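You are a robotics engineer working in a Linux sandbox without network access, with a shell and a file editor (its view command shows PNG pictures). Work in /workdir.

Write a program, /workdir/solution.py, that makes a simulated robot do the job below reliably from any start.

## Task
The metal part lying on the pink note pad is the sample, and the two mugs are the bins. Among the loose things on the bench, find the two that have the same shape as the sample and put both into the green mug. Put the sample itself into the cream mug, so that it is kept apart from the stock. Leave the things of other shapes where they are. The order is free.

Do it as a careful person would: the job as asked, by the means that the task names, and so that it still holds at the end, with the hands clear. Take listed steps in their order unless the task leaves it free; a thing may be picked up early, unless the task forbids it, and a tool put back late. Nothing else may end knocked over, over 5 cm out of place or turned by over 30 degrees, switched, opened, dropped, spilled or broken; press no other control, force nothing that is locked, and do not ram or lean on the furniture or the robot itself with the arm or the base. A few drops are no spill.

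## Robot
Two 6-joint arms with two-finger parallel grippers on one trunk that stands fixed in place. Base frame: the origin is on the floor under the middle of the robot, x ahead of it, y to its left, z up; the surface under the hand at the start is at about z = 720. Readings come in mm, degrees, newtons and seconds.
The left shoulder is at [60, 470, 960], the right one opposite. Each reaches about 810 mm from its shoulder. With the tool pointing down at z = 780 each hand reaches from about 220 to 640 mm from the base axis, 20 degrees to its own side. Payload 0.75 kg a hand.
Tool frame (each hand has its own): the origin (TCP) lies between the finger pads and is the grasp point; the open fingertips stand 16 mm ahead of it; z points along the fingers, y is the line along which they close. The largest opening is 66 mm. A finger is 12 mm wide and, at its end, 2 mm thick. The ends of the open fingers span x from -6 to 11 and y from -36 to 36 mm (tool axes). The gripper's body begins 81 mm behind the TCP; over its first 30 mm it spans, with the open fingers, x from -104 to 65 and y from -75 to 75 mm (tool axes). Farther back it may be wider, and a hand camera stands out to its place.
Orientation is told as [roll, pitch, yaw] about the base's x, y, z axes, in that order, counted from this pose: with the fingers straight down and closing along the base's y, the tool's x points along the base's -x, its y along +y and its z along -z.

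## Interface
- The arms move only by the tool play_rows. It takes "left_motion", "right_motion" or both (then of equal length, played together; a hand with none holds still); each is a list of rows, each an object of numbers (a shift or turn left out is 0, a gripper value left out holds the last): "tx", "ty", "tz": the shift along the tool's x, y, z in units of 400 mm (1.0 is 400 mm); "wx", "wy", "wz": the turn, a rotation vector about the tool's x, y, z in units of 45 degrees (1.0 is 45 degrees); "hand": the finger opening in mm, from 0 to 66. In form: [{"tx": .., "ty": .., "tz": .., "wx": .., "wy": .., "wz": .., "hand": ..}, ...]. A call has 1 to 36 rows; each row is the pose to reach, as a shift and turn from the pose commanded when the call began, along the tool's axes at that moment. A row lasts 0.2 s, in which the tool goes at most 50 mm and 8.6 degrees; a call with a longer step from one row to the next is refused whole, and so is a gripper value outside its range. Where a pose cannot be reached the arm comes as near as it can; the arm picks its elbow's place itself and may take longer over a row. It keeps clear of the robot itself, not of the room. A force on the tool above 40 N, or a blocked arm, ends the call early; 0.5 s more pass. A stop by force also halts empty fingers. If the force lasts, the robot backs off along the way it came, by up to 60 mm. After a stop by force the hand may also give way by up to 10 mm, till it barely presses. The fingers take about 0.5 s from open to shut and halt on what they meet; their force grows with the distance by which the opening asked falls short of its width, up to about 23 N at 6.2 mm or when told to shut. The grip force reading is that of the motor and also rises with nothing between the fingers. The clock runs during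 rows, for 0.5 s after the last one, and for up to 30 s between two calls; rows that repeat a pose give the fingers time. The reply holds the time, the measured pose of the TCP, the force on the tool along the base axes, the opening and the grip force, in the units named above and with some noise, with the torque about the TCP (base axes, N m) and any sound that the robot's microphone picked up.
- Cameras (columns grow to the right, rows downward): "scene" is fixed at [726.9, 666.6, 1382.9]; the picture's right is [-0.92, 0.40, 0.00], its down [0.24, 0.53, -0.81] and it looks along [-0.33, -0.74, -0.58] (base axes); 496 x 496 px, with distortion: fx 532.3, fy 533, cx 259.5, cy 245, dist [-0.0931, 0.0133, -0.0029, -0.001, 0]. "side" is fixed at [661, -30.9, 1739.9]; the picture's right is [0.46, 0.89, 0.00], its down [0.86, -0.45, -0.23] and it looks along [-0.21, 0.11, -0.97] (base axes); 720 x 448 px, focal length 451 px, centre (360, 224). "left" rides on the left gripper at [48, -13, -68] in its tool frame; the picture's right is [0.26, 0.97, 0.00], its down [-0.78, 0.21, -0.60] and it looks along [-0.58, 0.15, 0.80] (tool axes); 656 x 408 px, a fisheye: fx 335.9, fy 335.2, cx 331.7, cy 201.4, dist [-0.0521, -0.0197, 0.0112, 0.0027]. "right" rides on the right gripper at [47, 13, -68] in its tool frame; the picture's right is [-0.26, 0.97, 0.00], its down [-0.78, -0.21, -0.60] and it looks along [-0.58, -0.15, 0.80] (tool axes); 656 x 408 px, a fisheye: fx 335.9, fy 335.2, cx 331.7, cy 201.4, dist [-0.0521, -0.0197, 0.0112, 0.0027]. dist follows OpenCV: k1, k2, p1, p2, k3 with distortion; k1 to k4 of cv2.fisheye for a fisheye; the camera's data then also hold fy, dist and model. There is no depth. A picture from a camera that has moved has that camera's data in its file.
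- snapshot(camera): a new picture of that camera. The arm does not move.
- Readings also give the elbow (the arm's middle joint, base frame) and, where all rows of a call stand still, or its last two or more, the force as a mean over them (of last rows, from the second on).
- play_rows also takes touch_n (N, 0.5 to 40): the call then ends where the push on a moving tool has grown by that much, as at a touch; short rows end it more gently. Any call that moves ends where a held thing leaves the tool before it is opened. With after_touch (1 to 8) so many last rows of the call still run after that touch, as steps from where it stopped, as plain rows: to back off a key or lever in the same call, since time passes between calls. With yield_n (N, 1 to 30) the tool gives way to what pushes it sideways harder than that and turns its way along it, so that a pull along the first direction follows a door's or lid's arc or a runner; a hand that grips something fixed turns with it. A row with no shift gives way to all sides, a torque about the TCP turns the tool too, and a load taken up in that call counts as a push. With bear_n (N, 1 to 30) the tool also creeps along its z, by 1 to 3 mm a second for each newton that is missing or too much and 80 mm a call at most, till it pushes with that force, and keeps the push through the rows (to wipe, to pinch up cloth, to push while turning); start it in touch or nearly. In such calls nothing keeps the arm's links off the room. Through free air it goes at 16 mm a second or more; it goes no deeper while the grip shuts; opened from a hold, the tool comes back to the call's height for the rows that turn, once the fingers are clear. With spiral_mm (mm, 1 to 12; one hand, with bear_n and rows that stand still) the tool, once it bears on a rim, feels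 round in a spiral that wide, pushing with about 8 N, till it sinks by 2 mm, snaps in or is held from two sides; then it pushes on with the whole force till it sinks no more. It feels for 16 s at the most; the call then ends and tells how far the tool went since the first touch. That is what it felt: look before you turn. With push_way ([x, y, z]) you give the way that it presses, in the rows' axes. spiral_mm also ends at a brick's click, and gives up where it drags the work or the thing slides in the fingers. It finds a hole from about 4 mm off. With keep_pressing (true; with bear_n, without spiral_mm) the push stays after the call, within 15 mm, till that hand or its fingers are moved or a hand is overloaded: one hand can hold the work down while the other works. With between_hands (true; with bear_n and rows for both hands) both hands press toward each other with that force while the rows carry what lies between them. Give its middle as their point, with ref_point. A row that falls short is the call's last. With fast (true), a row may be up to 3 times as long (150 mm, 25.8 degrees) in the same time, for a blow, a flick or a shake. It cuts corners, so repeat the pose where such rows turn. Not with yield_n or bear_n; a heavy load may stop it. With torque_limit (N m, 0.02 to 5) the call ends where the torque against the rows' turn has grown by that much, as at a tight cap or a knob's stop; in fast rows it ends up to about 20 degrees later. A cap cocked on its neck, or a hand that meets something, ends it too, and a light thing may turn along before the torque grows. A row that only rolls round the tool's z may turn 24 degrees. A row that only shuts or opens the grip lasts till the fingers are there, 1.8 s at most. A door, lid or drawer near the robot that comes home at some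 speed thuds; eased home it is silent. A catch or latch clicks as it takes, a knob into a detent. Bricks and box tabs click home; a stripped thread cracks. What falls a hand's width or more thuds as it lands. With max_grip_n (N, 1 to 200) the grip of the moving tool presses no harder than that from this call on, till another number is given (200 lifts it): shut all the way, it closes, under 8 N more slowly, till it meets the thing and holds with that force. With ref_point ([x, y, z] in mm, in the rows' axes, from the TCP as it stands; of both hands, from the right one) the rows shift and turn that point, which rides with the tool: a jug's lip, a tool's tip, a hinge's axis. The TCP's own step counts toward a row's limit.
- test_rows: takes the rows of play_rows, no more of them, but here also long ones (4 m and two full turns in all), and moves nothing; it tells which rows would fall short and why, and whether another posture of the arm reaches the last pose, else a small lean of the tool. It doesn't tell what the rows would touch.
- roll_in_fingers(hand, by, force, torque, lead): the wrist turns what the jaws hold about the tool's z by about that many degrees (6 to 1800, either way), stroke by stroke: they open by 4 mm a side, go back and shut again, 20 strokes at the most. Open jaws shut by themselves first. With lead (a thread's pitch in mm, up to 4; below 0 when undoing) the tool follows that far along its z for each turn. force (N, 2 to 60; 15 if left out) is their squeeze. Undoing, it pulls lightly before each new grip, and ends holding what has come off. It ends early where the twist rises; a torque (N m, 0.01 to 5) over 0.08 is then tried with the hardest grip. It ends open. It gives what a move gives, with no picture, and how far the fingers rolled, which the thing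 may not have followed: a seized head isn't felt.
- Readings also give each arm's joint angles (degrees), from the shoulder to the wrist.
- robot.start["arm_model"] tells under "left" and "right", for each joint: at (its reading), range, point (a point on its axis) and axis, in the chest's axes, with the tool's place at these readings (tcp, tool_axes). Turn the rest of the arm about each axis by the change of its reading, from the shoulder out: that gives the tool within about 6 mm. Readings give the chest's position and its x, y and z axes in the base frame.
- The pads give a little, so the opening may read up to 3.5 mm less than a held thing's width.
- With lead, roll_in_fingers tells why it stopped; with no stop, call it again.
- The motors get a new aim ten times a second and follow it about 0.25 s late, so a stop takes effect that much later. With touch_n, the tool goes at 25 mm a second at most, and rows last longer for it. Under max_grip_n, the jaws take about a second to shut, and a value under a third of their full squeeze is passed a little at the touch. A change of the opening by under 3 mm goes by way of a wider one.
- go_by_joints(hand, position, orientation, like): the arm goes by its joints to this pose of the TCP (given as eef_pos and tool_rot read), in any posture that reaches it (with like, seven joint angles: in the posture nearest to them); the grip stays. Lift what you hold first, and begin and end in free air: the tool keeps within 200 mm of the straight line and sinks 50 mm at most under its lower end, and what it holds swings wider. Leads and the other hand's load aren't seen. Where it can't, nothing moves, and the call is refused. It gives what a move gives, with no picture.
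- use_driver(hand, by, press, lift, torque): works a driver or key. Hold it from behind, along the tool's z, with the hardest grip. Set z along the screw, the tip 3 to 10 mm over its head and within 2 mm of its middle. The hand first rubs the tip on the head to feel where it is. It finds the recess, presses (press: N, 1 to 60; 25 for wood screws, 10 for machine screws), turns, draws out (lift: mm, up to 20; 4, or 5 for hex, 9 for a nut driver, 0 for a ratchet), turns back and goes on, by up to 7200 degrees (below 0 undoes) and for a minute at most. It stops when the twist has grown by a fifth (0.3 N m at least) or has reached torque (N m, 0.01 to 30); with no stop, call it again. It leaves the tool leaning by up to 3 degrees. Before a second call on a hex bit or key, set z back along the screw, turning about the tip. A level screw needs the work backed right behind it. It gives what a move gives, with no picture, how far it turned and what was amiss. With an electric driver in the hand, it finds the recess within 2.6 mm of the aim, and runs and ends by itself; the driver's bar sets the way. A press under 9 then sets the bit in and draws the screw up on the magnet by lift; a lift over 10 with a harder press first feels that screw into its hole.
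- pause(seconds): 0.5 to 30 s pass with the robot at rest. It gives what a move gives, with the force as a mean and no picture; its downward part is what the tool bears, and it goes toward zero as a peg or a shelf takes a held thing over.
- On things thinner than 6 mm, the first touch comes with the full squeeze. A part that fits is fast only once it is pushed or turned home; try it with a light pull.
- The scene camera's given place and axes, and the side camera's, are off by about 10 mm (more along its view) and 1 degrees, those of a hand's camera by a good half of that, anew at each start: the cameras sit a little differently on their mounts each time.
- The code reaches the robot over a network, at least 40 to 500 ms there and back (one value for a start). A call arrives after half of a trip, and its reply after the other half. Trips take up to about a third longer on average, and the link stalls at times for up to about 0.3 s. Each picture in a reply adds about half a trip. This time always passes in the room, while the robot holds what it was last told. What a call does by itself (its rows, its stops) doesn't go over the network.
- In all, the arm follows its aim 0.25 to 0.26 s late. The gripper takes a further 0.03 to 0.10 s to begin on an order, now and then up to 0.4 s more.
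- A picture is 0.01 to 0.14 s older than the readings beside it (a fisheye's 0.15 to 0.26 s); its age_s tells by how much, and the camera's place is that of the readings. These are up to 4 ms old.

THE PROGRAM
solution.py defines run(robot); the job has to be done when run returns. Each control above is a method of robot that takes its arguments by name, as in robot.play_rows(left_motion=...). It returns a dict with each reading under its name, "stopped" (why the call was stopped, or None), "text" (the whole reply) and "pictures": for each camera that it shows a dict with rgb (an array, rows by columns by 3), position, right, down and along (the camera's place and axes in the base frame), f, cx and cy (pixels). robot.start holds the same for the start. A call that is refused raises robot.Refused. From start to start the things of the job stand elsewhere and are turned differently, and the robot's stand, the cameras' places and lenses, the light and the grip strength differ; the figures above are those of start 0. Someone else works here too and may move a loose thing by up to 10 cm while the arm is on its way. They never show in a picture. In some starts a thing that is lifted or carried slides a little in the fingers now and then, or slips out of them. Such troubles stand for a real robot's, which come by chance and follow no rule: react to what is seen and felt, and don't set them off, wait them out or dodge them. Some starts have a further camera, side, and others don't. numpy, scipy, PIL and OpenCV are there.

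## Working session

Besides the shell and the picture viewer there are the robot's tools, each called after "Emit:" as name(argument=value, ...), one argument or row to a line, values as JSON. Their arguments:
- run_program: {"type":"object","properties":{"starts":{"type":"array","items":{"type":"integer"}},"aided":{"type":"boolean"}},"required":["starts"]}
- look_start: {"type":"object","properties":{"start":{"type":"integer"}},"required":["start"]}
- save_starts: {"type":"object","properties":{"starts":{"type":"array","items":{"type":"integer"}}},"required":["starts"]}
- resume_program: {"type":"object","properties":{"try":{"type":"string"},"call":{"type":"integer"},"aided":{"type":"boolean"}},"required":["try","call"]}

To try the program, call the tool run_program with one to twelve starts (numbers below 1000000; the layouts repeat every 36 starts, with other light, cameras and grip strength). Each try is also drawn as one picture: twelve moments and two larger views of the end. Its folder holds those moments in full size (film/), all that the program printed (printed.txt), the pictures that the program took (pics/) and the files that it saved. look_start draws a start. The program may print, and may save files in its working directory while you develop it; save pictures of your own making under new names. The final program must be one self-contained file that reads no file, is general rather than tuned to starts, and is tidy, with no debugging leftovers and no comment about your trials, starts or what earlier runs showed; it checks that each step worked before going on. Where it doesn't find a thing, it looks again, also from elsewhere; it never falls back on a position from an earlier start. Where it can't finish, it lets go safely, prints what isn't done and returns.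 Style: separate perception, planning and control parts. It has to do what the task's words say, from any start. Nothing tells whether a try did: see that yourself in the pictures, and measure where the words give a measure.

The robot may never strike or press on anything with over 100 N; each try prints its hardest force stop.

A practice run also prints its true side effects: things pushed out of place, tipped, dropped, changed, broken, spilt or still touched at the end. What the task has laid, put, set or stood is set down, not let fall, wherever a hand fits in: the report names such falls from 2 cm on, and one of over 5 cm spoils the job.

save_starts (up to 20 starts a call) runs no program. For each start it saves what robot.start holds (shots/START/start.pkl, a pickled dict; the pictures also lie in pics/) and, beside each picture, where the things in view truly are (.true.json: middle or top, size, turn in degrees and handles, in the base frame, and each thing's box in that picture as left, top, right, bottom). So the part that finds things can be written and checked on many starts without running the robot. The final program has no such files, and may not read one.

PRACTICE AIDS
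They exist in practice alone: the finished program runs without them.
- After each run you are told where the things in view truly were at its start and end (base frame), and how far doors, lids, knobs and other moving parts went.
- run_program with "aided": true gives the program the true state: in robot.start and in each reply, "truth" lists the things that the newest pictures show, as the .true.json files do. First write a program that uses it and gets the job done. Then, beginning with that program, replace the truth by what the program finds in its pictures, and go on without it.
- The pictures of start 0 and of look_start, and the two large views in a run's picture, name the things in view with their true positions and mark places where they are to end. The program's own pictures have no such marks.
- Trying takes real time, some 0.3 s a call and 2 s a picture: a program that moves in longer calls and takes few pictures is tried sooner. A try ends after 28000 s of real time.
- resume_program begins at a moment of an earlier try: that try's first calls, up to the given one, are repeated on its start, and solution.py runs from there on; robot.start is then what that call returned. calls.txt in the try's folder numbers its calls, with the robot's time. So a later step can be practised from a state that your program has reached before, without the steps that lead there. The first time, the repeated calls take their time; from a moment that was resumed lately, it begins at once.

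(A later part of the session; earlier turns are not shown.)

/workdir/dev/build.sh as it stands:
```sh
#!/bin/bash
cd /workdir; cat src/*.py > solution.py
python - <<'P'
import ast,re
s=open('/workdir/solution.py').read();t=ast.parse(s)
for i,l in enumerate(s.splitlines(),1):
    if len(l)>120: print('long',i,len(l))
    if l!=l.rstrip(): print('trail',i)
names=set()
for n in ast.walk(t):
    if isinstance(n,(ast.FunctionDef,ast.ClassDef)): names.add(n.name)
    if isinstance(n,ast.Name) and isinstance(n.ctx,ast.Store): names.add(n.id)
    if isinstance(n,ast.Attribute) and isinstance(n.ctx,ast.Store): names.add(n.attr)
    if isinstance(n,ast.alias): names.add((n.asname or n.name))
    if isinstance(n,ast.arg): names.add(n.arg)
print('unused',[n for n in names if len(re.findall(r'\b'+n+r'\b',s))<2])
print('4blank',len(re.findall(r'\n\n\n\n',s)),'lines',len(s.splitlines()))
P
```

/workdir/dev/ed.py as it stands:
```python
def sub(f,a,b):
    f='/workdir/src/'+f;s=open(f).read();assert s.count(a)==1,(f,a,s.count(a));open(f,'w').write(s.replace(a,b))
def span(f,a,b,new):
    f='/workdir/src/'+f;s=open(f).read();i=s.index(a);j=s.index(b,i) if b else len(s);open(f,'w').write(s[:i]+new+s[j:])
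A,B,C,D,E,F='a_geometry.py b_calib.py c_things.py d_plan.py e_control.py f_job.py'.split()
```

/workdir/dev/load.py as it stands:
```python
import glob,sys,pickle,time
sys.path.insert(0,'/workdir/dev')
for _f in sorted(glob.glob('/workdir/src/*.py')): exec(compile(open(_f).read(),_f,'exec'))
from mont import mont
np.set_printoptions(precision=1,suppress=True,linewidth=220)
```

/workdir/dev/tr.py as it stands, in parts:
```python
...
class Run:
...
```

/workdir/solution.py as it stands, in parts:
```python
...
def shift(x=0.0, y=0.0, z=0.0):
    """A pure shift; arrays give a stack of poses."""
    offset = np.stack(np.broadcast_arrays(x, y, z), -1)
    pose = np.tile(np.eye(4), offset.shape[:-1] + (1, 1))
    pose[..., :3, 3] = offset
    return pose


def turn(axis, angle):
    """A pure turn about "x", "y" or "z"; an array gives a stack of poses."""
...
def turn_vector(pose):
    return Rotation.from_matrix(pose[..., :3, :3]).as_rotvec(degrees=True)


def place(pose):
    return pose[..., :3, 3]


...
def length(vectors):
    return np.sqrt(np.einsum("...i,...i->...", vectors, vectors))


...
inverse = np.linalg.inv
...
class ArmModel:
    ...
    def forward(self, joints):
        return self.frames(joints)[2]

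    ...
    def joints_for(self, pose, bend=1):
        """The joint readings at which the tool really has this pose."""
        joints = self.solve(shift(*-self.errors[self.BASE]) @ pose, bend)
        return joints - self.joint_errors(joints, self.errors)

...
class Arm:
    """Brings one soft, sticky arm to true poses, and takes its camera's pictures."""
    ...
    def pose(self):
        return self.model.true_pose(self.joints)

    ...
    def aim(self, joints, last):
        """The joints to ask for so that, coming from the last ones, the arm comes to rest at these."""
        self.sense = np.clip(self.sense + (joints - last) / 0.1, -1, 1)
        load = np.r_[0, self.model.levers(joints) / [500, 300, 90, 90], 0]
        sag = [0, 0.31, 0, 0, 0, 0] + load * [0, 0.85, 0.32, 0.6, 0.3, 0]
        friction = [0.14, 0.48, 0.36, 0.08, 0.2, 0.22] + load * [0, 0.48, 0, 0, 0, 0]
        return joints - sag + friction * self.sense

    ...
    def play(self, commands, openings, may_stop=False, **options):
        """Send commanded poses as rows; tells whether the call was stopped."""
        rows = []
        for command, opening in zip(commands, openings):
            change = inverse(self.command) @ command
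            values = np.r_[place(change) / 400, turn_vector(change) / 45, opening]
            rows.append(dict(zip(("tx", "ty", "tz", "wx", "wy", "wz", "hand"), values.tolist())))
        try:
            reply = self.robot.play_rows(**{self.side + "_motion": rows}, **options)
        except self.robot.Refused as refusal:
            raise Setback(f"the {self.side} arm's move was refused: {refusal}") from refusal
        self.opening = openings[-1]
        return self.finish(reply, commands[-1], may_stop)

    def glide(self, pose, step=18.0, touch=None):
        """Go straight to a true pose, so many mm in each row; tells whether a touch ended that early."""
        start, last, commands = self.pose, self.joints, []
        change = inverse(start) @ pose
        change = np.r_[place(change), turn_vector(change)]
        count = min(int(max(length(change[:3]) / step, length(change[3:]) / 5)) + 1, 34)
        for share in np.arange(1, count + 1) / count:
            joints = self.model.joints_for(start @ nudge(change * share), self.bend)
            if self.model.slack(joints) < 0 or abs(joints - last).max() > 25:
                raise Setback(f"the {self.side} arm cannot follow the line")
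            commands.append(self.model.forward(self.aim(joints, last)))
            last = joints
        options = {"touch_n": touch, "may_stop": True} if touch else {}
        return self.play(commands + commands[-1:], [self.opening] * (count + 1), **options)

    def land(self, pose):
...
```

Emit:
run_program(
  starts=[1116,1117,1118,1119,1120,1121,1122,1123,1124],
)

```text
start 1116: the program ran to its end; ended at 281 s after 209 calls; force stops 0; side effects: none; picture: runs/051_start1116/film.png
truly, at the start (base frame, mm): teaspoon middle [462.0, 207.0, 727.0], turned 1.0 degrees; mug middle [612.0, 229.0, 767.0], turned -75.0 degrees; teaspoon middle [316.0, -15.0, 727.0], turned -150.0 degrees; teaspoon middle [495.0, -170.0, 736.0], turned -90.0 degrees; mug middle [652.0, -118.0, 767.0], turned 48.0 degrees; pencil middle [360.0, 150.0, 724.0], turned -5.0 degrees; room key middle [415.0, 70.0, 721.0], turned -90.0 degrees; usb stick middle [345.0, -120.0, 724.0], turned -90.0 degrees; sticky notes middle [495.0, -170.0, 725.0], turned -90.0 degrees; marker pen middle [400.0, 340.0, 729.0], turned -10.0 degrees
truly, at the end (base frame, mm): teaspoon middle [617.0, 232.0, 788.0], turned 145.0 degrees; mug middle [612.0, 229.0, 767.0], turned -75.0 degrees; teaspoon middle [627.0, 240.0, 790.0], turned 162.0 degrees; teaspoon middle [651.0, -116.0, 789.0], turned -139.0 degrees; mug middle [652.0, -118.0, 767.0], turned 48.0 degrees; marker pen middle [400.0, 340.0, 729.0], turned -10.0 degrees
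truly, parts that move: left bench drawer slides from 0 (shut) to 360 (open) mm: 0 at the start, 0 to 0 on the way, 0 at the end; right bench drawer slides from 0 (shut) to 360 (open) mm: 0 at the start, 0 to 0 on the way, 0 at the end
Done: the sample into the cream mug.
Done: the first matching spoon into the green mug.
Done: the second matching spoon into the green mug.

start 1117: the program ran to its end; ended at 376 s after 245 calls; force stops 0; side effects: none; picture: runs/051_start1117/film.png
truly, at the start (base frame, mm): teaspoon middle [319.0, 224.0, 727.0], turned -179.0 degrees; mug middle [547.0, 196.0, 767.0], turned -169.0 degrees; teaspoon middle [281.0, -8.0, 727.0], turned 9.0 degrees; teaspoon middle [495.0, -170.0, 736.0], turned -90.0 degrees; mug middle [632.0, -131.0, 767.0], turned 11.0 degrees; pencil middle [360.0, 150.0, 724.0], turned -5.0 degrees; usb stick middle [345.0, -120.0, 724.0], turned -90.0 degrees; room key middle [415.0, 70.0, 721.0], turned -90.0 degrees; sticky notes middle [495.0, -170.0, 725.0], turned -90.0 degrees; marker pen middle [400.0, 340.0, 729.0], turned -10.0 degrees
truly, at the end (base frame, mm): teaspoon middle [583.0, 204.0, 789.0], turned 178.0 degrees; mug middle [547.0, 196.0, 767.0], turned -169.0 degrees; teaspoon middle [582.0, 183.0, 792.0], turned 134.0 degrees; teaspoon middle [623.0, -113.0, 791.0], turned -119.0 degrees; mug middle [632.0, -131.0, 767.0], turned 11.0 degrees; marker pen middle [400.0, 340.0, 729.0], turned -10.0 degrees
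truly, parts that move: left bench drawer slides from 0 (shut) to 360 (open) mm: 0 at the start, 0 to 0 on the way, 0 at the end; right bench drawer slides from 0 (shut) to 360 (open) mm: 0 at the start, 0 to 0 on the way, 0 at the end
Setback: the second matching spoon is no longer under the hand.
Setback: the second matching spoon is no longer under the hand.
Done: the sample into the cream mug.
Done: the first matching spoon into the green mug.
Done: the second matching spoon into the green mug.

start 1118: the program ran to its end; ended at 416 s after 237 calls; force stops 0; side effects: none; picture: runs/051_start1118/film.png
truly, at the start (base frame, mm): teaspoon middle [279.0, 206.0, 727.0], turned 178.0 degrees; mug middle [438.0, 264.0, 767.0], turned 81.0 degrees; teaspoon middle [218.0, 79.0, 727.0], turned 6.0 degrees; teaspoon middle [395.0, -170.0, 736.0], turned -90.0 degrees; mug middle [537.0, -116.0, 767.0], turned 45.0 degrees; sticky notes middle [395.0, -170.0, 725.0], turned -90.0 degrees; usb stick middle [245.0, -120.0, 724.0], turned -90.0 degrees; room key middle [315.0, 70.0, 721.0], turned -90.0 degrees; pencil middle [260.0, 150.0, 724.0], turned -5.0 degrees; marker pen middle [300.0, 340.0, 729.0], turned -10.0 degrees
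truly, at the end (base frame, mm): teaspoon middle [454.0, 245.0, 789.0], turned -176.0 degrees; mug middle [438.0, 264.0, 767.0], turned 81.0 degrees; teaspoon middle [444.0, 252.0, 786.0], turned -164.0 degrees; teaspoon middle [536.0, -109.0, 792.0], turned -124.0 degrees; mug middle [537.0, -116.0, 767.0], turned 45.0 degrees; marker pen middle [300.0, 340.0, 729.0], turned -10.0 degrees; right white pillow middle [630.0, -606.0, 794.0]
truly, parts that move: right lamp switch turns from -7 (shut) to 7 (open) degrees: 7 at the start, 7 to 7 on the way, 7 at the end; left lamp switch turns from -7 (shut) to 7 (open) degrees: -7 at the start, -7 to -7 on the way, -7 at the end
Done: the sample into the cream mug.
Done: the first matching spoon into the green mug.
Done: the second matching spoon into the green mug.

start 1119: the program ran to its end; ended at 490 s after 297 calls; force stops 0; side effects: none; picture: runs/051_start1119/film.png
truly, at the start (base frame, mm): teaspoon middle [319.0, 167.0, 727.0], turned -20.0 degrees; mug middle [507.0, 95.0, 767.0], turned 68.0 degrees; teaspoon middle [315.0, -87.0, 727.0], turned 168.0 degrees; teaspoon middle [395.0, -220.0, 736.0], turned -90.0 degrees; mug middle [511.0, -98.0, 767.0], turned 35.0 degrees; pencil middle [260.0, 100.0, 724.0], turned -5.0 degrees; usb stick middle [245.0, -170.0, 724.0], turned -90.0 degrees; sticky notes middle [395.0, -220.0, 725.0], turned -90.0 degrees; room key middle [315.0, 20.0, 721.0], turned -90.0 degrees; marker pen middle [300.0, 290.0, 729.0], turned -10.0 degrees
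truly, at the end (base frame, mm): teaspoon middle [508.0, 58.0, 791.0], turned 125.0 degrees; mug middle [507.0, 95.0, 767.0], turned 68.0 degrees; teaspoon middle [512.0, 79.0, 785.0], turned 143.0 degrees; teaspoon middle [509.0, -92.0, 791.0], turned -131.0 degrees; mug middle [511.0, -98.0, 767.0], turned 35.0 degrees; marker pen middle [300.0, 290.0, 729.0], turned -10.0 degrees; sticky notes middle [399.0, -219.0, 725.0], turned -91.0 degrees
truly, parts that move: right lamp switch turns from -7 (shut) to 7 (open) degrees: 7 at the start, 7 to 7 on the way, 7 at the end; left lamp switch turns from -7 (shut) to 7 (open) degrees: -7 at the start, -7 to -7 on the way, -7 at the end
Setback: the right arm's move was refused: row 1 steps farther than a row can; nothing moved.
Setback: the right fingers stand 0.0 mm apart, which is no spoon's handle.
While recovering: the right arm stopped: stopped in row 1 (right hand): the held thing left the tool; the commanded pose is now the measured one.
Done: the sample into the cream mug.
Done: the first matching spoon into the green mug.
Done: the second matching spoon into the green mug.

start 1120: the program ran to its end; ended at 328 s after 228 calls; force stops 0; side effects: none; picture: runs/051_start1120/film.png
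truly, at the start (base frame, mm): teaspoon middle [319.0, 225.0, 727.0], turned 72.0 degrees; mug middle [600.0, 111.0, 767.0], turned -67.0 degrees; teaspoon middle [470.0, -75.0, 727.0], turned 6.0 degrees; teaspoon middle [545.0, -220.0, 736.0], turned -90.0 degrees; mug middle [652.0, -96.0, 767.0], turned 167.0 degrees; marker pen middle [450.0, 290.0, 729.0], turned -10.0 degrees; pencil middle [410.0, 100.0, 724.0], turned -5.0 degrees; usb stick middle [395.0, -170.0, 724.0], turned -90.0 degrees; room key middle [465.0, 20.0, 721.0], turned -90.0 degrees; sticky notes middle [545.0, -220.0, 725.0], turned -90.0 degrees; left bench drawer middle [494.0, 348.0, 593.0], slid to 0.0 (shut 0.0, open 360.0); front left coiled white cable wide plug middle [756.0, 189.0, 735.0], turned 36.0 degrees
truly, at the end (base frame, mm): teaspoon middle [607.0, 116.0, 790.0], turned 148.0 degrees; mug middle [600.0, 111.0, 767.0], turned -67.0 degrees; teaspoon middle [608.0, 108.0, 792.0], turned 142.0 degrees; teaspoon middle [685.0, -85.0, 791.0], turned -144.0 degrees; mug middle [652.0, -96.0, 767.0], turned 167.0 degrees; marker pen middle [450.0, 290.0, 729.0], turned -10.0 degrees
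truly, parts that move: left bench drawer slides from 0 (shut) to 360 (open) mm: 0 at the start, 0 to 0 on the way, 0 at the end; right bench drawer slides from 0 (shut) to 360 (open) mm: 0 at the start, 0 to 0 on the way, 0 at the end
Done: the sample into the cream mug.
Done: the first matching spoon into the green mug.
Done: the second matching spoon into the green mug.

start 1121: the program ran to its end; ended at 343 s after 210 calls; force stops 0; side effects: none; picture: runs/051_start1121/film.png
truly, at the start (base frame, mm): teaspoon middle [459.0, 212.0, 727.0], turned -6.0 degrees; mug middle [485.0, 106.0, 767.0], turned 89.0 degrees; teaspoon middle [357.0, -36.0, 727.0], turned 179.0 degrees; teaspoon middle [445.0, -220.0, 736.0], turned -90.0 degrees; mug middle [608.0, -192.0, 767.0], turned -79.0 degrees; pencil middle [310.0, 100.0, 724.0], turned -5.0 degrees; sticky notes middle [445.0, -220.0, 725.0], turned -90.0 degrees; usb stick middle [295.0, -170.0, 724.0], turned -90.0 degrees; room key middle [365.0, 20.0, 721.0], turned -90.0 degrees; marker pen middle [350.0, 290.0, 729.0], turned -10.0 degrees; front left coiled white cable wide plug middle [656.0, 189.0, 735.0], turned 36.0 degrees; coiled ivory cable small plug middle [668.0, 104.0, 732.0], turned -163.0 degrees
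truly, at the end (base frame, mm): teaspoon middle [490.0, 67.0, 792.0], turned 103.0 degrees; mug middle [485.0, 106.0, 767.0], turned 90.0 degrees; teaspoon middle [500.0, 103.0, 790.0], turned -173.0 degrees; teaspoon middle [619.0, -156.0, 791.0], turned -137.0 degrees; mug middle [608.0, -192.0, 767.0], turned -79.0 degrees; marker pen middle [350.0, 290.0, 729.0], turned -10.0 degrees
truly, parts that move: left bench drawer slides from 0 (shut) to 360 (open) mm: 0 at the start, 0 to 0 on the way, 0 at the end; right bench drawer slides from 0 (shut) to 360 (open) mm: 0 at the start, 0 to 0 on the way, 0 at the end; right lamp switch turns from -7 (shut) to 7 (open) degrees: 7 at the start, 7 to 7 on the way, 7 at the end
Done: the sample into the cream mug.
Done: the first matching spoon into the green mug.
Done: the second matching spoon into the green mug.

start 1122: the program ran to its end; ended at 373 s after 274 calls; force stops 0; side effects: none; picture: runs/051_start1122/film.png
truly, at the start (base frame, mm): teaspoon middle [329.0, 276.0, 727.0], turned 112.0 degrees; mug middle [583.0, 169.0, 767.0], turned 79.0 degrees; teaspoon middle [455.0, -98.0, 727.0], turned 171.0 degrees; teaspoon middle [545.0, -220.0, 736.0], turned -90.0 degrees; mug middle [696.0, -156.0, 767.0], turned 140.0 degrees; usb stick middle [395.0, -170.0, 724.0], turned -90.0 degrees; room key middle [465.0, 20.0, 721.0], turned -90.0 degrees; sticky notes middle [545.0, -220.0, 725.0], turned -90.0 degrees; pencil middle [410.0, 100.0, 724.0], turned -5.0 degrees; marker pen middle [450.0, 290.0, 729.0], turned -10.0 degrees
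truly, at the end (base frame, mm): teaspoon middle [591.0, 143.0, 787.0], turned 130.0 degrees; mug middle [583.0, 169.0, 767.0], turned 79.0 degrees; teaspoon middle [583.0, 132.0, 791.0], turned 101.0 degrees; teaspoon middle [728.0, -154.0, 791.0], turned -147.0 degrees; mug middle [696.0, -156.0, 767.0], turned 140.0 degrees; marker pen middle [450.0, 290.0, 729.0], turned -10.0 degrees
truly, parts that move: left bench drawer slides from 0 (shut) to 360 (open) mm: 0 at the start, 0 to 0 on the way, 0 at the end; right bench drawer slides from 0 (shut) to 360 (open) mm: 0 at the start, 0 to 0 on the way, 0 at the end; right lamp switch turns from -7 (shut) to 7 (open) degrees: 7 at the start, 7 to 7 on the way, 7 at the end
Setback: the right arm stopped: stopped in row 6 (right hand): the held thing left the tool; the commanded pose is now the measured one.
Setback: the second matching spoon is no longer under the hand.
Done: the sample into the cream mug.
Done: the first matching spoon into the green mug.
Done: the second matching spoon into the green mug.

start 1123: the program ran to its end; ended at 293 s after 210 calls; force stops 0; side effects: none; picture: runs/051_start1123/film.png
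truly, at the start (base frame, mm): teaspoon middle [241.0, 230.0, 727.0], turned 166.0 degrees; mug middle [482.0, 105.0, 767.0], turned -155.0 degrees; teaspoon middle [348.0, -29.0, 727.0], turned -159.0 degrees; teaspoon middle [395.0, -170.0, 736.0], turned -90.0 degrees; mug middle [578.0, -31.0, 767.0], turned 21.0 degrees; sticky notes middle [395.0, -170.0, 725.0], turned -90.0 degrees; usb stick middle [245.0, -120.0, 724.0], turned -90.0 degrees; pencil middle [260.0, 150.0, 724.0], turned -5.0 degrees; room key middle [315.0, 70.0, 721.0], turned -90.0 degrees; marker pen middle [300.0, 340.0, 729.0], turned -10.0 degrees
truly, at the end (base frame, mm): teaspoon middle [522.0, 112.0, 792.0], turned 170.0 degrees; mug middle [482.0, 105.0, 767.0], turned -155.0 degrees; teaspoon middle [515.0, 113.0, 791.0], turned 174.0 degrees; teaspoon middle [569.0, -17.0, 791.0], turned -110.0 degrees; mug middle [578.0, -31.0, 767.0], turned 21.0 degrees; marker pen middle [300.0, 340.0, 729.0], turned -10.0 degrees; right white pillow middle [630.0, -606.0, 794.0]
truly, parts that move: right lamp switch turns from -7 (shut) to 7 (open) degrees: 7 at the start, 7 to 7 on the way, 7 at the end; left lamp switch turns from -7 (shut) to 7 (open) degrees: -7 at the start, -7 to -7 on the way, -7 at the end
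Done: the sample into the cream mug.
Done: the first matching spoon into the green mug.
Done: the second matching spoon into the green mug.

start 1124: the program ran to its end; ended at 296 s after 208 calls; force stops 0; side effects: none; picture: runs/051_start1124/film.png
truly, at the start (base frame, mm): teaspoon middle [338.0, 248.0, 727.0], turned -146.0 degrees; mug middle [463.0, 233.0, 767.0], turned -89.0 degrees; teaspoon middle [319.0, -38.0, 727.0], turned -164.0 degrees; teaspoon middle [395.0, -170.0, 736.0], turned -90.0 degrees; mug middle [566.0, -96.0, 767.0], turned -3.0 degrees; usb stick middle [245.0, -120.0, 724.0], turned -90.0 degrees; sticky notes middle [395.0, -170.0, 725.0], turned -90.0 degrees; pencil middle [260.0, 150.0, 724.0], turned -5.0 degrees; room key middle [315.0, 70.0, 721.0], turned -90.0 degrees; marker pen middle [300.0, 340.0, 729.0], turned -10.0 degrees; front left coiled white cable wide plug middle [606.0, 239.0, 735.0], turned 36.0 degrees; coiled ivory cable small plug middle [618.0, 154.0, 732.0], turned -163.0 degrees
truly, at the end (base frame, mm): teaspoon middle [480.0, 240.0, 790.0], turned 164.0 degrees; mug middle [463.0, 233.0, 767.0], turned -89.0 degrees; teaspoon middle [472.0, 256.0, 785.0], turned 179.0 degrees; teaspoon middle [561.0, -78.0, 791.0], turned -143.0 degrees; mug middle [566.0, -96.0, 767.0], turned -3.0 degrees; marker pen middle [300.0, 340.0, 729.0], turned -10.0 degrees
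truly, parts that move: right lamp switch turns from -7 (shut) to 7 (open) degrees: 7 at the start, 7 to 7 on the way, 7 at the end; left lamp switch turns from -7 (shut) to 7 (open) degrees: -7 at the start, -7 to -7 on the way, -7 at the end
Done: the sample into the cream mug.
Done: the first matching spoon into the green mug.
Done: the second matching spoon into the green mug.
```

```bash
cd /workdir; awk '$1>=58 && $1<=175{printf "%s:%s:%s%s ", $1,$2,substr($4,1,2),$5}' runs/051_start1119/calls.txt; echo; ls runs/051_start1119/pics | grep png | tail -n +23 | sed 's/.png//' | tr '\n' ' '; grep -l "refused" runs/*/printed.txt runs/*/job.txt 2>/dev/null | head -20
```

```text
58:72.7:pa 59:73.0:sn 60:99.2:go 61:100.6:go 62:101.9:pa 63:102.2:sn 64:104.3:go 65:105.7:pa 66:106.0:sn 67:108.5:pl 68:110.3:go 69:111.6:pa 70:111.9:sn 71:113.3:pl 72:115.2:pl 73:117.4:pl 74:118.4:pl 75:120.1:pl 76:122.1:pl 77:125.1:go 78:126.6:go 79:128.2:go 80:130.1:go 81:131.9:go 82:133.2:pa 83:133.5:sn 84:135.1:pl 85:136.4:pa 86:136.8:sn 87:140.0:go 88:142.5:pl 89:143.8:pa 90:144.1:sn 91:149.5:pl 92:151.9:pl 93:154.9:pl 94:156.7:pl 95:158.4:go 96:160.3:go 97:162.4:go 98:164.4:go 99:165.7:pa 100:166.0:sn 101:168.5:go 102:169.8:pa 103:170.1:sn 104:171.9:go 105:173.2:pa 106:173.5:sn 107:177.4:go 108:179.2:go 109:180.5:pa 110:180.8:sn 111:182.9:go 112:184.2:pa 113:184.5:sn 114:187.2:pl 115:189.0:go 116:190.8:go 117:192.6:go 118:193.9:pa 119:194.2:sn 120:195.6:pl 121:197.5:pl 122:199.9:pl 123:200.9:pl 124:202.7:pl 125:204.8:pl 126:207.4:go 127:209.3:go 128:211.2:go 129:212.5:go 130:215.1:go 131:217.6:go 132:218.9:pa 133:219.2:sn 134:220.8:pl 135:222.1:pa 136:222.4:sn 137:225.6:go 138:228.0:pl 139:229.3:pa 140:229.6:sn 141:235.1:pl 142:237.3:pl 143:240.3:pl 144:241.8:pl 145:244.3:go 146:246.8:go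 147:248.7:go 148:250.6:go 149:251.9:pa 150:252.2:sn 151:255.0:go 152:256.3:pa 153:256.6:sn 154:258.6:go 155:260.4:go 156:261.6:pa 157:262.0:sn 158:265.2:go 159:266.9:go 160:268.8:go 161:270.1:pa 162:270.4:sn 163:272.5:go 164:273.8:pa 165:274.1:sn 166:276.8:pl 167:278.6:go 168:280.3:go 169:282.0:go 170:283.3:pa 171:283.7:sn 172:285.1:pl 173:286.9:pl 174:289.1:pl 175:290.1:pl 
077_right 081_right 086_right 102_left 105_left 110_left 122_right 126_right 129_right 134_left 137_left 144_left 160_right 164_right 168_right 180_left 183_left 187_left 193_right 196_right 203_right 218_left 222_left 229_left 233_left 237_left 258_right 261_right 265_right 280_right 285_right 289_right 304_left 307_left 313_left 317_left 321_left 332_left 335_left 338_left runs/051_start1119/printed.txt
```

View /workdir/runs/051_start1119/film.png

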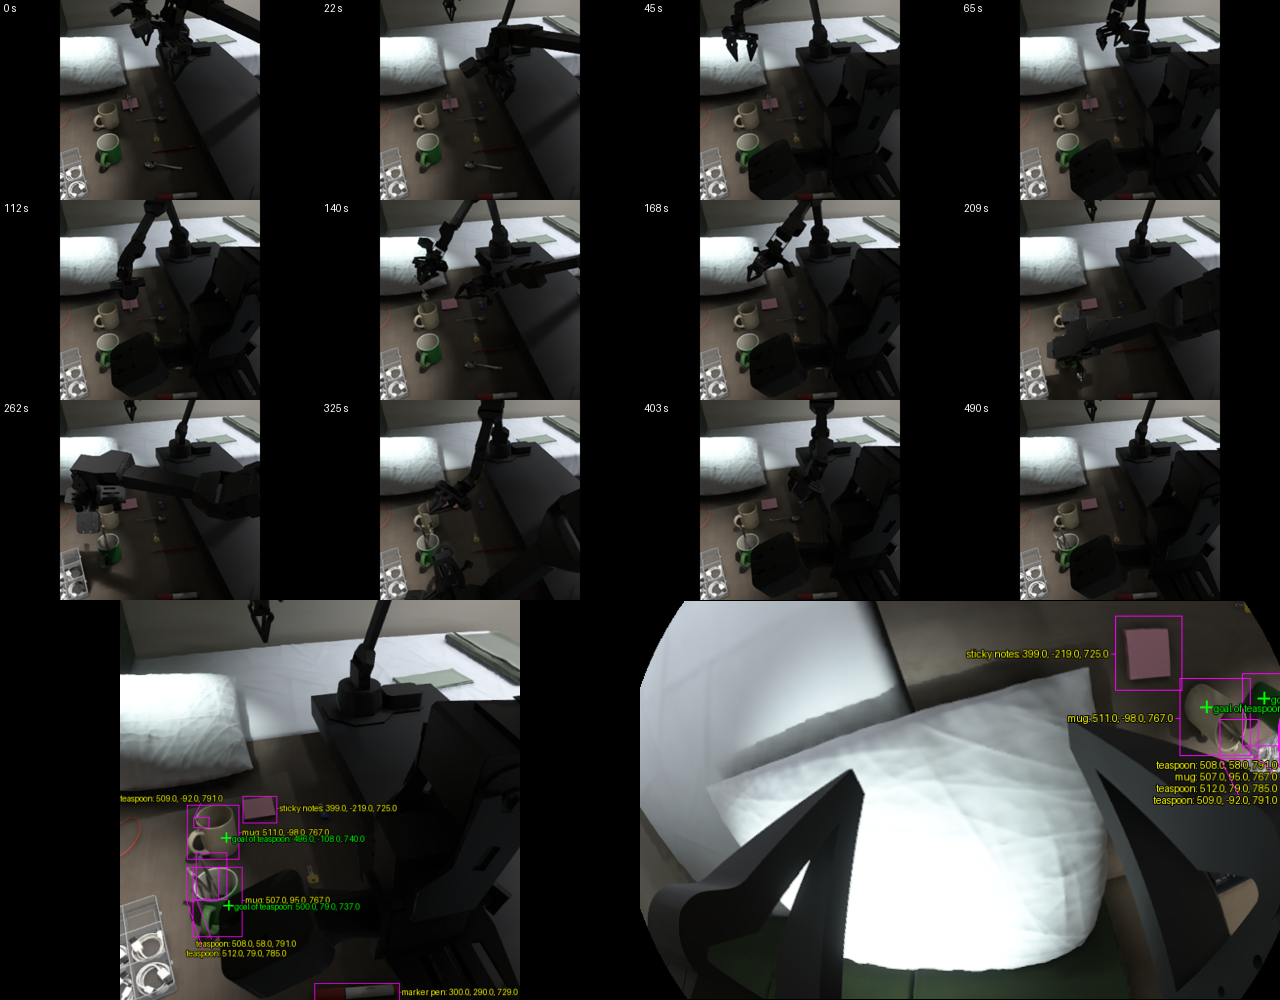

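```bash
cd /workdir; awk '$1>=175 && $1<=250{printf "%s:%s:%s%s ", $1,$2,substr($4,1,2),$5}' runs/051_start1119/calls.txt; echo; grep -v -E " s (go_by_joints|pause|snapshot|play_rows)$" runs/051_start1119/calls.txt
```

```text
175:290.1:pl 176:291.8:pl 177:293.9:pl 178:296.1:go 179:297.9:go 180:299.8:go 181:301.8:go 182:303.1:go 183:305.6:go 184:306.9:pa 185:307.2:sn 186:308.8:pl 187:310.1:pa 188:310.5:sn 189:314.7:go 190:316.2:go 191:317.7:go 192:319.8:go 193:321.7:go 194:323.0:pa 195:323.4:sn 196:324.9:pl 197:326.2:pa 198:326.6:sn 199:330.4:go 200:332.8:pl 201:334.1:pa 202:334.4:sn 203:337.8:go 204:339.7:go 205:341.6:pl 206:343.2:go 207:344.5:go 208:346.7:go 209:348.6:go 210:350.0:go 211:352.0:pl 212:354.2:pl 213:355.7:pl 214:356.7:pl 215:358.9:pl 216:360.6:pl 217:362.4:pl 218:364.3:go 219:365.6:pa 220:365.9:sn 221:367.8:go 222:369.1:pa 223:369.4:sn 224:371.9:pl 225:373.4:go 226:374.7:pa 227:375.1:sn 228:376.5:pl 229:378.3:pl 230:380.5:pl 231:381.6:pl 232:383.2:pl 233:385.2:pl 234:386.2:pl 235:387.4:pl 236:390.3:pl 237:391.9:pl 238:394.2:pl 239:396.6:go 240:397.9:pa 241:398.2:sn 242:400.0:go 243:401.6:go 244:402.9:pa 245:403.2:sn 246:406.2:pl 247:407.8:go 248:409.1:pa 249:409.4:sn 250:410.8:pl 
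```

```bash
cd /workdir; cat > dev/sol_peek.py <<'EOF'
def run(robot):
    s=robot.start
    print([l for l in s['text'].split('\n') if not l.startswith(('left','chest'))])
EOF
cp dev/sol_peek.py solution.py; python3 -c "
from PIL import Image, ImageDraw
import numpy as np
d='runs/051_start1119/pics/'
names=['218_left','222_left','229_left','237_left']
W=Image.new('RGB',(1312,816))
for k,n in enumerate(names):
    i=Image.open(d+n+'.png').convert('RGB')
    i=Image.fromarray((255*(np.array(i)/255.)**0.7).astype('uint8'))
    ImageDraw.Draw(i).text((3,3),n,fill='yellow')
    W.paste(i,(656*(k%2),408*(k//2)))
W.save('dev/peek1119.png')
"
```

```text
(no output)
```

Emit:
resume_program(
  try="051_start1119",
  call=199,
)

```text
start 1119: the program ran to its end; ended at 330 s after 0 calls; force stops 0; side effects: teaspoon is still touched; picture: runs/052_start1119/film.png
truly, at the start (base frame, mm): teaspoon middle [319.0, 167.0, 727.0], turned -20.0 degrees; mug middle [507.0, 95.0, 767.0], turned 68.0 degrees; teaspoon middle [315.0, -87.0, 727.0], turned 168.0 degrees; teaspoon middle [395.0, -220.0, 736.0], turned -90.0 degrees; mug middle [511.0, -98.0, 767.0], turned 35.0 degrees; pencil middle [260.0, 100.0, 724.0], turned -5.0 degrees; usb stick middle [245.0, -170.0, 724.0], turned -90.0 degrees; sticky notes middle [395.0, -220.0, 725.0], turned -90.0 degrees; room key middle [315.0, 20.0, 721.0], turned -90.0 degrees; marker pen middle [300.0, 290.0, 729.0], turned -10.0 degrees
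truly, at the end (base frame, mm): teaspoon middle [505.0, 58.0, 791.0], turned 119.0 degrees; mug middle [507.0, 95.0, 767.0], turned 68.0 degrees; teaspoon middle [492.0, 81.0, 927.0], turned 45.0 degrees; teaspoon middle [509.0, -92.0, 791.0], turned -131.0 degrees; mug middle [511.0, -98.0, 767.0], turned 35.0 degrees; front left coiled white cable wide plug middle [606.0, 189.0, 735.0], turned 36.0 degrees; marker pen middle [300.0, 290.0, 729.0], turned -10.0 degrees; front left coiled white cable small plug middle [630.0, 211.0, 734.0], turned 56.0 degrees; front left coiled white cable middle [626.0, 188.0, 727.0]; coiled ivory cable small plug middle [618.0, 104.0, 732.0], turned -163.0 degrees; coiled ivory cable middle [637.0, 126.0, 727.0]; back left coiled white cable small plug middle [666.0, 208.0, 737.0], turned 152.0 degrees; pencil middle [260.0, 100.0, 724.0], turned -5.0 degrees; coiled ivory cable wide plug middle [658.0, 121.0, 735.0], turned -150.0 degrees; room key middle [315.0, 20.0, 721.0], turned -90.0 degrees; back left coiled white cable wide plug middle [684.0, 184.0, 734.0], turned 130.0 degrees
truly, parts that move: right lamp switch turns from -7 (shut) to 7 (open) degrees: 7 at the start, 7 to 7 on the way, 7 at the end; left lamp switch turns from -7 (shut) to 7 (open) degrees: -7 at the start, -7 to -7 on the way, -7 at the end
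['time_s: 330.4', 'right_eef_pos: [486.7, 69.6, 944.8]', 'right_tool_rot: [-1.5, 66.1, -152.0]', 'right_force: [-11.0, -16.1, 2.6]', 'right_wrist_torque: [-0.16, -0.13, -0.28]', 'right_gripper_width: 6.0', 'right_gripper_force: 33.1', 'right_joint angles: [59.2, 42.4, 0.0, 70.2, -81.6, 27.1, -85.8]', 'right_elbow: [185.9, -258.0, 1140.9]']
```

Emit:
resume_program(
  try="051_start1119",
  call=200,
)

```text
start 1119: the program ran to its end; ended at 333 s after 0 calls; force stops 0; side effects: teaspoon is still touched; teaspoon does not stay where it was left; picture: runs/053_start1119/film.png
truly, at the start (base frame, mm): teaspoon middle [319.0, 167.0, 727.0], turned -20.0 degrees; mug middle [507.0, 95.0, 767.0], turned 68.0 degrees; teaspoon middle [315.0, -87.0, 727.0], turned 168.0 degrees; teaspoon middle [395.0, -220.0, 736.0], turned -90.0 degrees; mug middle [511.0, -98.0, 767.0], turned 35.0 degrees; pencil middle [260.0, 100.0, 724.0], turned -5.0 degrees; usb stick middle [245.0, -170.0, 724.0], turned -90.0 degrees; sticky notes middle [395.0, -220.0, 725.0], turned -90.0 degrees; room key middle [315.0, 20.0, 721.0], turned -90.0 degrees; marker pen middle [300.0, 290.0, 729.0], turned -10.0 degrees
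truly, at the end (base frame, mm): teaspoon middle [505.0, 58.0, 791.0], turned 119.0 degrees; mug middle [507.0, 95.0, 767.0], turned 68.0 degrees; teaspoon middle [493.0, 81.0, 877.0], turned 54.0 degrees; teaspoon middle [509.0, -92.0, 791.0], turned -131.0 degrees; mug middle [511.0, -98.0, 767.0], turned 35.0 degrees; coiled ivory cable small plug middle [618.0, 104.0, 732.0], turned -163.0 degrees; front left coiled white cable wide plug middle [606.0, 189.0, 735.0], turned 36.0 degrees; marker pen middle [300.0, 290.0, 729.0], turned -10.0 degrees; coiled ivory cable middle [637.0, 126.0, 727.0]; coiled ivory cable wide plug middle [658.0, 121.0, 735.0], turned -150.0 degrees; front left coiled white cable small plug middle [630.0, 211.0, 734.0], turned 56.0 degrees; front left coiled white cable middle [626.0, 188.0, 727.0]; room key middle [315.0, 20.0, 721.0], turned -90.0 degrees; clear organiser box middle [667.0, 130.0, 733.0], turned -78.0 degrees; back middle coiled white cable wide plug middle [684.0, 135.0, 735.0], turned 40.0 degrees; back left coiled white cable small plug middle [666.0, 208.0, 737.0], turned 152.0 degrees
['time_s: 332.8', 'right_eef_pos: [488.2, 70.1, 895.2]', 'right_tool_rot: [-2.1, 66.1, -152.8]', 'right_force: [-0.6, 0.9, 4.0]', 'right_wrist_torque: [-0.07, -0.04, -0.28]', 'right_gripper_width: 6.0', 'right_gripper_force: 33.1', 'right_joint angles: [59.1, 47.4, 0.0, 71.2, -93.2, 27.0, -72.6]', 'right_elbow: [193.9, -246.0, 1118.9]', "right joints allow a turn about the tool's z of: [240.0, -100.0]"]
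```

```bash
cd /workdir; cp dev/sol_v5.py solution.py; md5sum solution.py
```

```text
726045dff77be5882f9968bbc6074ceb  solution.py
```

View /workdir/dev/peek1119.png

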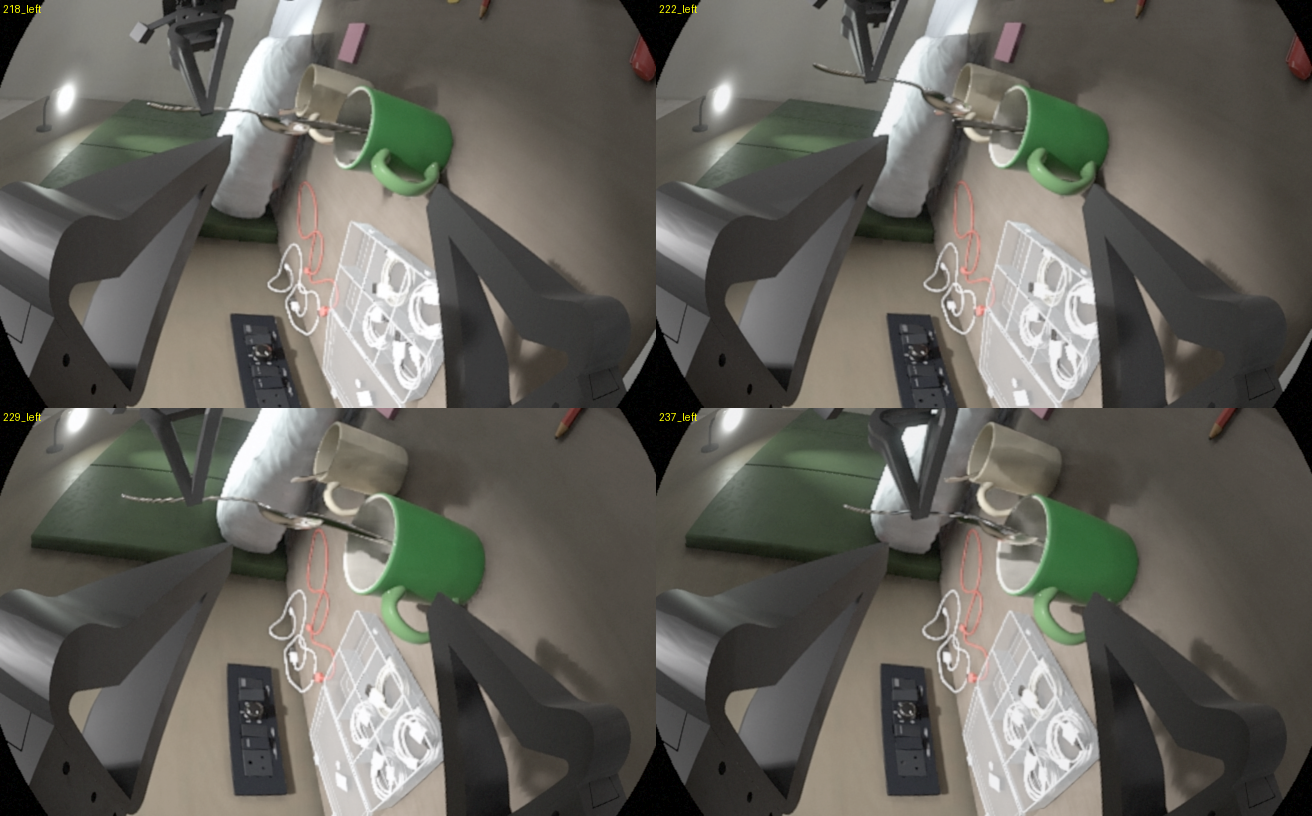

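```bash
cd /workdir; awk '/^def turn_vector/,/^$/' src/a_geometry.py; awk '/^def nudge/,/^$/' src/a_geometry.py; awk '/^class ArmModel/,/^class Lens/' src/a_geometry.py | head -120
```

```text
def turn_vector(pose):
    return Rotation.from_matrix(pose[..., :3, :3]).as_rotvec(degrees=True)

def nudge(values):
    """The pose given by a shift and a rotation vector, six numbers in all."""
    return make_pose(values[:3], Rotation.from_rotvec(values[3:], degrees=True).as_matrix())

class ArmModel:
    """Kinematics of one arm, with the errors that calibration finds in its readings.

    Joints: waist, shoulder, elbow, forearm roll, wrist pitch and wrist roll.
    """

    USED = [0, 1, 3, 4, 5, 6]
    # The errors and how large each may be: joint zeros, sag, place of the base, seat of the camera.
    ZERO, SAG, BASE, SEAT = slice(0, 6), slice(6, 10), slice(10, 13), slice(13, 19)
    SPREAD = np.array([1.2, 0.6, 0.6, 3, 3, 3] + [0.25] * 4 + [1.5] * 3 + [0.5, 0.5, 0.7, 0.25, 0.25, 0.25])

    def __init__(self, start, side):
        model = start["arm_model"][side]
        chest = np.array(start["chest position"])
        points = np.array(model["point"]) + chest
        self.side = side
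        self.outward = 1 if side == "left" else -1
        self.shoulder = points[1]
        upper = points[3] - points[1]
        self.upper, self.fore = length(upper), length(points[5] - points[3])
        self.hand = length(np.array(model["tcp"]) + chest - points[5])
        self.signs = np.array([-self.outward, 1, 1, -self.outward, 1, -self.outward])
        ahead = turn("z", self.signs[0] * model["at"][0])[:3, 0]
        self.crook = np.degrees(np.arctan2(upper @ ahead, upper[2])) - model["at"][1]
        self.limits = np.sort(np.array(model["range"])[self.USED] * self.signs[:, None]).T
        self.errors = np.zeros(len(self.SPREAD))
        self.mount = inverse(self.read_pose(start)) @ camera_pose(start["pictures"][side])

    def read_joints(self, reply):
        return np.array(reply[self.side + "_joint angles"])[self.USED] * self.signs

    def read_pose(self, reply):
        return pose_from_reading(reply[self.side + "_eef_pos"], reply[self.side + "_tool_rot"])

    def robot_joints(self, joints):
        return np.insert(joints * self.signs, 2, 0.0).tolist()

    def frames(self, joints):
        """Poses of the elbow, the wrist and the tool."""
        q = np.moveaxis(joints, -1, 0)
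        elbow = (shift(*self.shoulder) @ turn("z", q[0]) @ turn("y", q[1] + self.crook)
                 @ shift(z=self.upper))
        wrist = elbow @ turn("y", q[2] - self.crook) @ shift(z=self.fore) @ turn("z", q[3])
        return elbow, wrist, wrist @ turn("y", q[4]) @ turn("z", q[5]) @ shift(z=self.hand)

    def forward(self, joints):
        return self.frames(joints)[2]

    def solve(self, pose, bend=1):
        """Joints that read as this pose, the wrist bent to the given sign; NaN out of reach."""
        wrist = place(pose) - self.hand * pose[..., :3, 2] - self.shoulder
        cosine = (length(wrist) ** 2 - self.upper ** 2 - self.fore ** 2) / (2 * self.upper * self.fore)
        elbow = np.arccos(np.where(abs(cosine) < 1, cosine, np.nan))
        lean = np.degrees(np.arctan2(length(wrist[..., :2]), wrist[..., 2])
                          - np.arctan2(self.fore * np.sin(elbow), self.upper + self.fore * np.cos(elbow)))
        elbow = np.degrees(elbow)
        waist = np.degrees(np.arctan2(wrist[..., 1], wrist[..., 0]))
        rest = turn("y", -lean - elbow) @ turn("z", -waist) @ pose
        hand = np.degrees([np.arctan2(bend * rest[..., 1, 2], bend * rest[..., 0, 2]),
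                           bend * np.arccos(np.clip(rest[..., 2, 2], -1, 1)),
                           np.arctan2(bend * rest[..., 2, 1], -bend * rest[..., 2, 0])])
        return np.stack([waist, lean - self.crook, elbow + self.crook, *hand], -1)

    def levers(self, joints):
        """Lever of the arm's weight about the shoulder, elbow, forearm roll and wrist pitch."""
        elbow, wrist, tool = self.frames(joints)
        weight = place(wrist) + 90 * tool[..., :3, 2]

        def lever(point, pivot, axis):
            return np.cross(point - pivot, axis)[..., 2]

        across = elbow[..., :3, 1]
        return np.stack([lever(weight, self.shoulder, across) + 0.8 * lever(place(elbow), self.shoulder, across),
                         lever(weight, place(elbow), across),
                         lever(weight, place(wrist), wrist[..., :3, 2]),
                         lever(weight, place(wrist), wrist[..., :3, 1])], -1)

    def joint_errors(self, joints, errors):
        sag = np.zeros(np.shape(joints))
        sag[..., 1:5] = errors[self.SAG] * self.levers(joints) / [500, 300, 90, 90]
        return errors[self.ZERO] + sag

    def true_pose(self, joints, errors=None):
        """Where the tool really is when the joints read like this."""
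        errors = self.errors if errors is None else errors
        return shift(*errors[self.BASE]) @ self.forward(joints + self.joint_errors(joints, errors))

    def true_camera(self, joints, errors=None):
        errors = self.errors if errors is None else errors
        return self.true_pose(joints, errors) @ nudge(errors[self.SEAT]) @ self.mount

    def joints_for(self, pose, bend=1):
        """The joint readings at which the tool really has this pose."""
        joints = self.solve(shift(*-self.errors[self.BASE]) @ pose, bend)
        return joints - self.joint_errors(joints, self.errors)

    def exact_joints(self, reply):
        """The joint readings, their rounding taken out by the finer reading of the tool's place."""
        rounded = self.read_joints(reply)
        solved = self.solve(self.read_pose(reply), 1 if rounded[4] >= 0 else -1)
        return solved if np.all(abs(solved - rounded) < 1) else rounded

    def fold(self, joints):
        """How far the elbow is from straight. In a stretched arm, friction reads as a large force on the tool."""
        return joints[..., 2] - self.crook

    def slack(self, joints):
        """Distance of the joints from their nearest limit; negative out of reach."""
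        room = np.minimum(joints - self.limits[0], self.limits[1] - joints)
        room[..., 2] = self.fold(joints) - 10
        return np.nan_to_num(room.min(-1), nan=-1.0)
```

```bash
cd /workdir/dev; cat > t_row.py <<'EOF'
from tr import *
R=Run('050_start1104')
class Rb:
    start=R.d['start'];Refused=KeyError
    def play_rows(s,**k):
        r=np.array([[x[n] for n in('tx','ty','tz','wx','wy','wz')] for x in list(k.values())[0]])*([400]*3+[45]*3)
        d=np.diff(np.vstack([np.zeros(6),r]),axis=0);print(len(r),'rows; longest step',length(d[:,:3]).max().round(1),length(d[:,3:]).max().round(1));raise StopIteration
for j,step,dz,rot in (([59.1,47.4,71.2,-93.2,27.0,-72.6],18,50,0),([59.1,47.4,71.2,-93.2,27.0,-72.6],12,110,0),([50,62,50,-93.2,27.0,-72.6],12,110,0),([50,62,50,-93.2,27.0,-72.6],18,53,14.9),([50,62,50,-93.2,27.0,-72.6],2,110,0)):
    a=Arm(Rb(),'right');a.joints=np.array(j)*a.model.signs
    a.command=a.model.forward(a.aim(a.joints,a.model.joints_for(shift(z=50)@a.pose)))
    try: a.glide(shift(z=dz)@a.pose@turn('y',rot),step)
    except StopIteration: pass
EOF
python t_row.py
cat > e3.py <<'EOF'
from ed import *
sub(A,'def nudge(values):','''def difference(first, second):
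    """The shift and rotation vector that lead from one pose to another, along the first one's axes."""
    change = inverse(first) @ second
    return np.r_[place(change), turn_vector(change)]


def nudge(values):''')
sub(E,'''            change = inverse(self.command) @ command
            values = np.r_[place(change) / 400, turn_vector(change) / 45, opening]
''','''            values = np.r_[difference(self.command, command) / np.repeat([400, 45], 3), opening]
''')
sub(E,'''        change = inverse(start) @ pose
        change = np.r_[place(change), turn_vector(change)]
''','''        change = difference(start, pose)
''')
sub(E,'''        options = {"touch_n": touch, "may_stop": True} if touch else {}
        return self.play(commands + commands[-1:], [self.opening] * (count + 1), **options)
''','''        # Where the joints reverse, the allowance for friction makes the first step too long for one row.
        halfway = self.command @ nudge(difference(self.command, commands[0]) / 2)
        options = {"touch_n": touch, "may_stop": True} if touch else {}
        return self.play([halfway, *commands, commands[-1]], [self.opening] * (count + 2), **options)
''')
EOF
grep -n "\bdifference\b" ../src/*.py; python e3.py; echo after; python t_row.py; ./build.sh; cp ../solution.py sol_v6.py; md5sum ../solution.py
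```

```text
4 rows; longest step 52.0 3.0
11 rows; longest step 45.4 2.9
11 rows; longest step 43.4 2.3
4 rows; longest step 50.7 7.3
35 rows; longest step 35.7 2.3
after
5 rows; longest step 26.0 1.5
12 rows; longest step 22.7 1.5
12 rows; longest step 21.7 1.1
5 rows; longest step 25.3 5.0
36 rows; longest step 17.8 1.1
unused []
4blank 0 lines 2081
80057e209c7bddc2202f2e8390767dc8  ../solution.py
```

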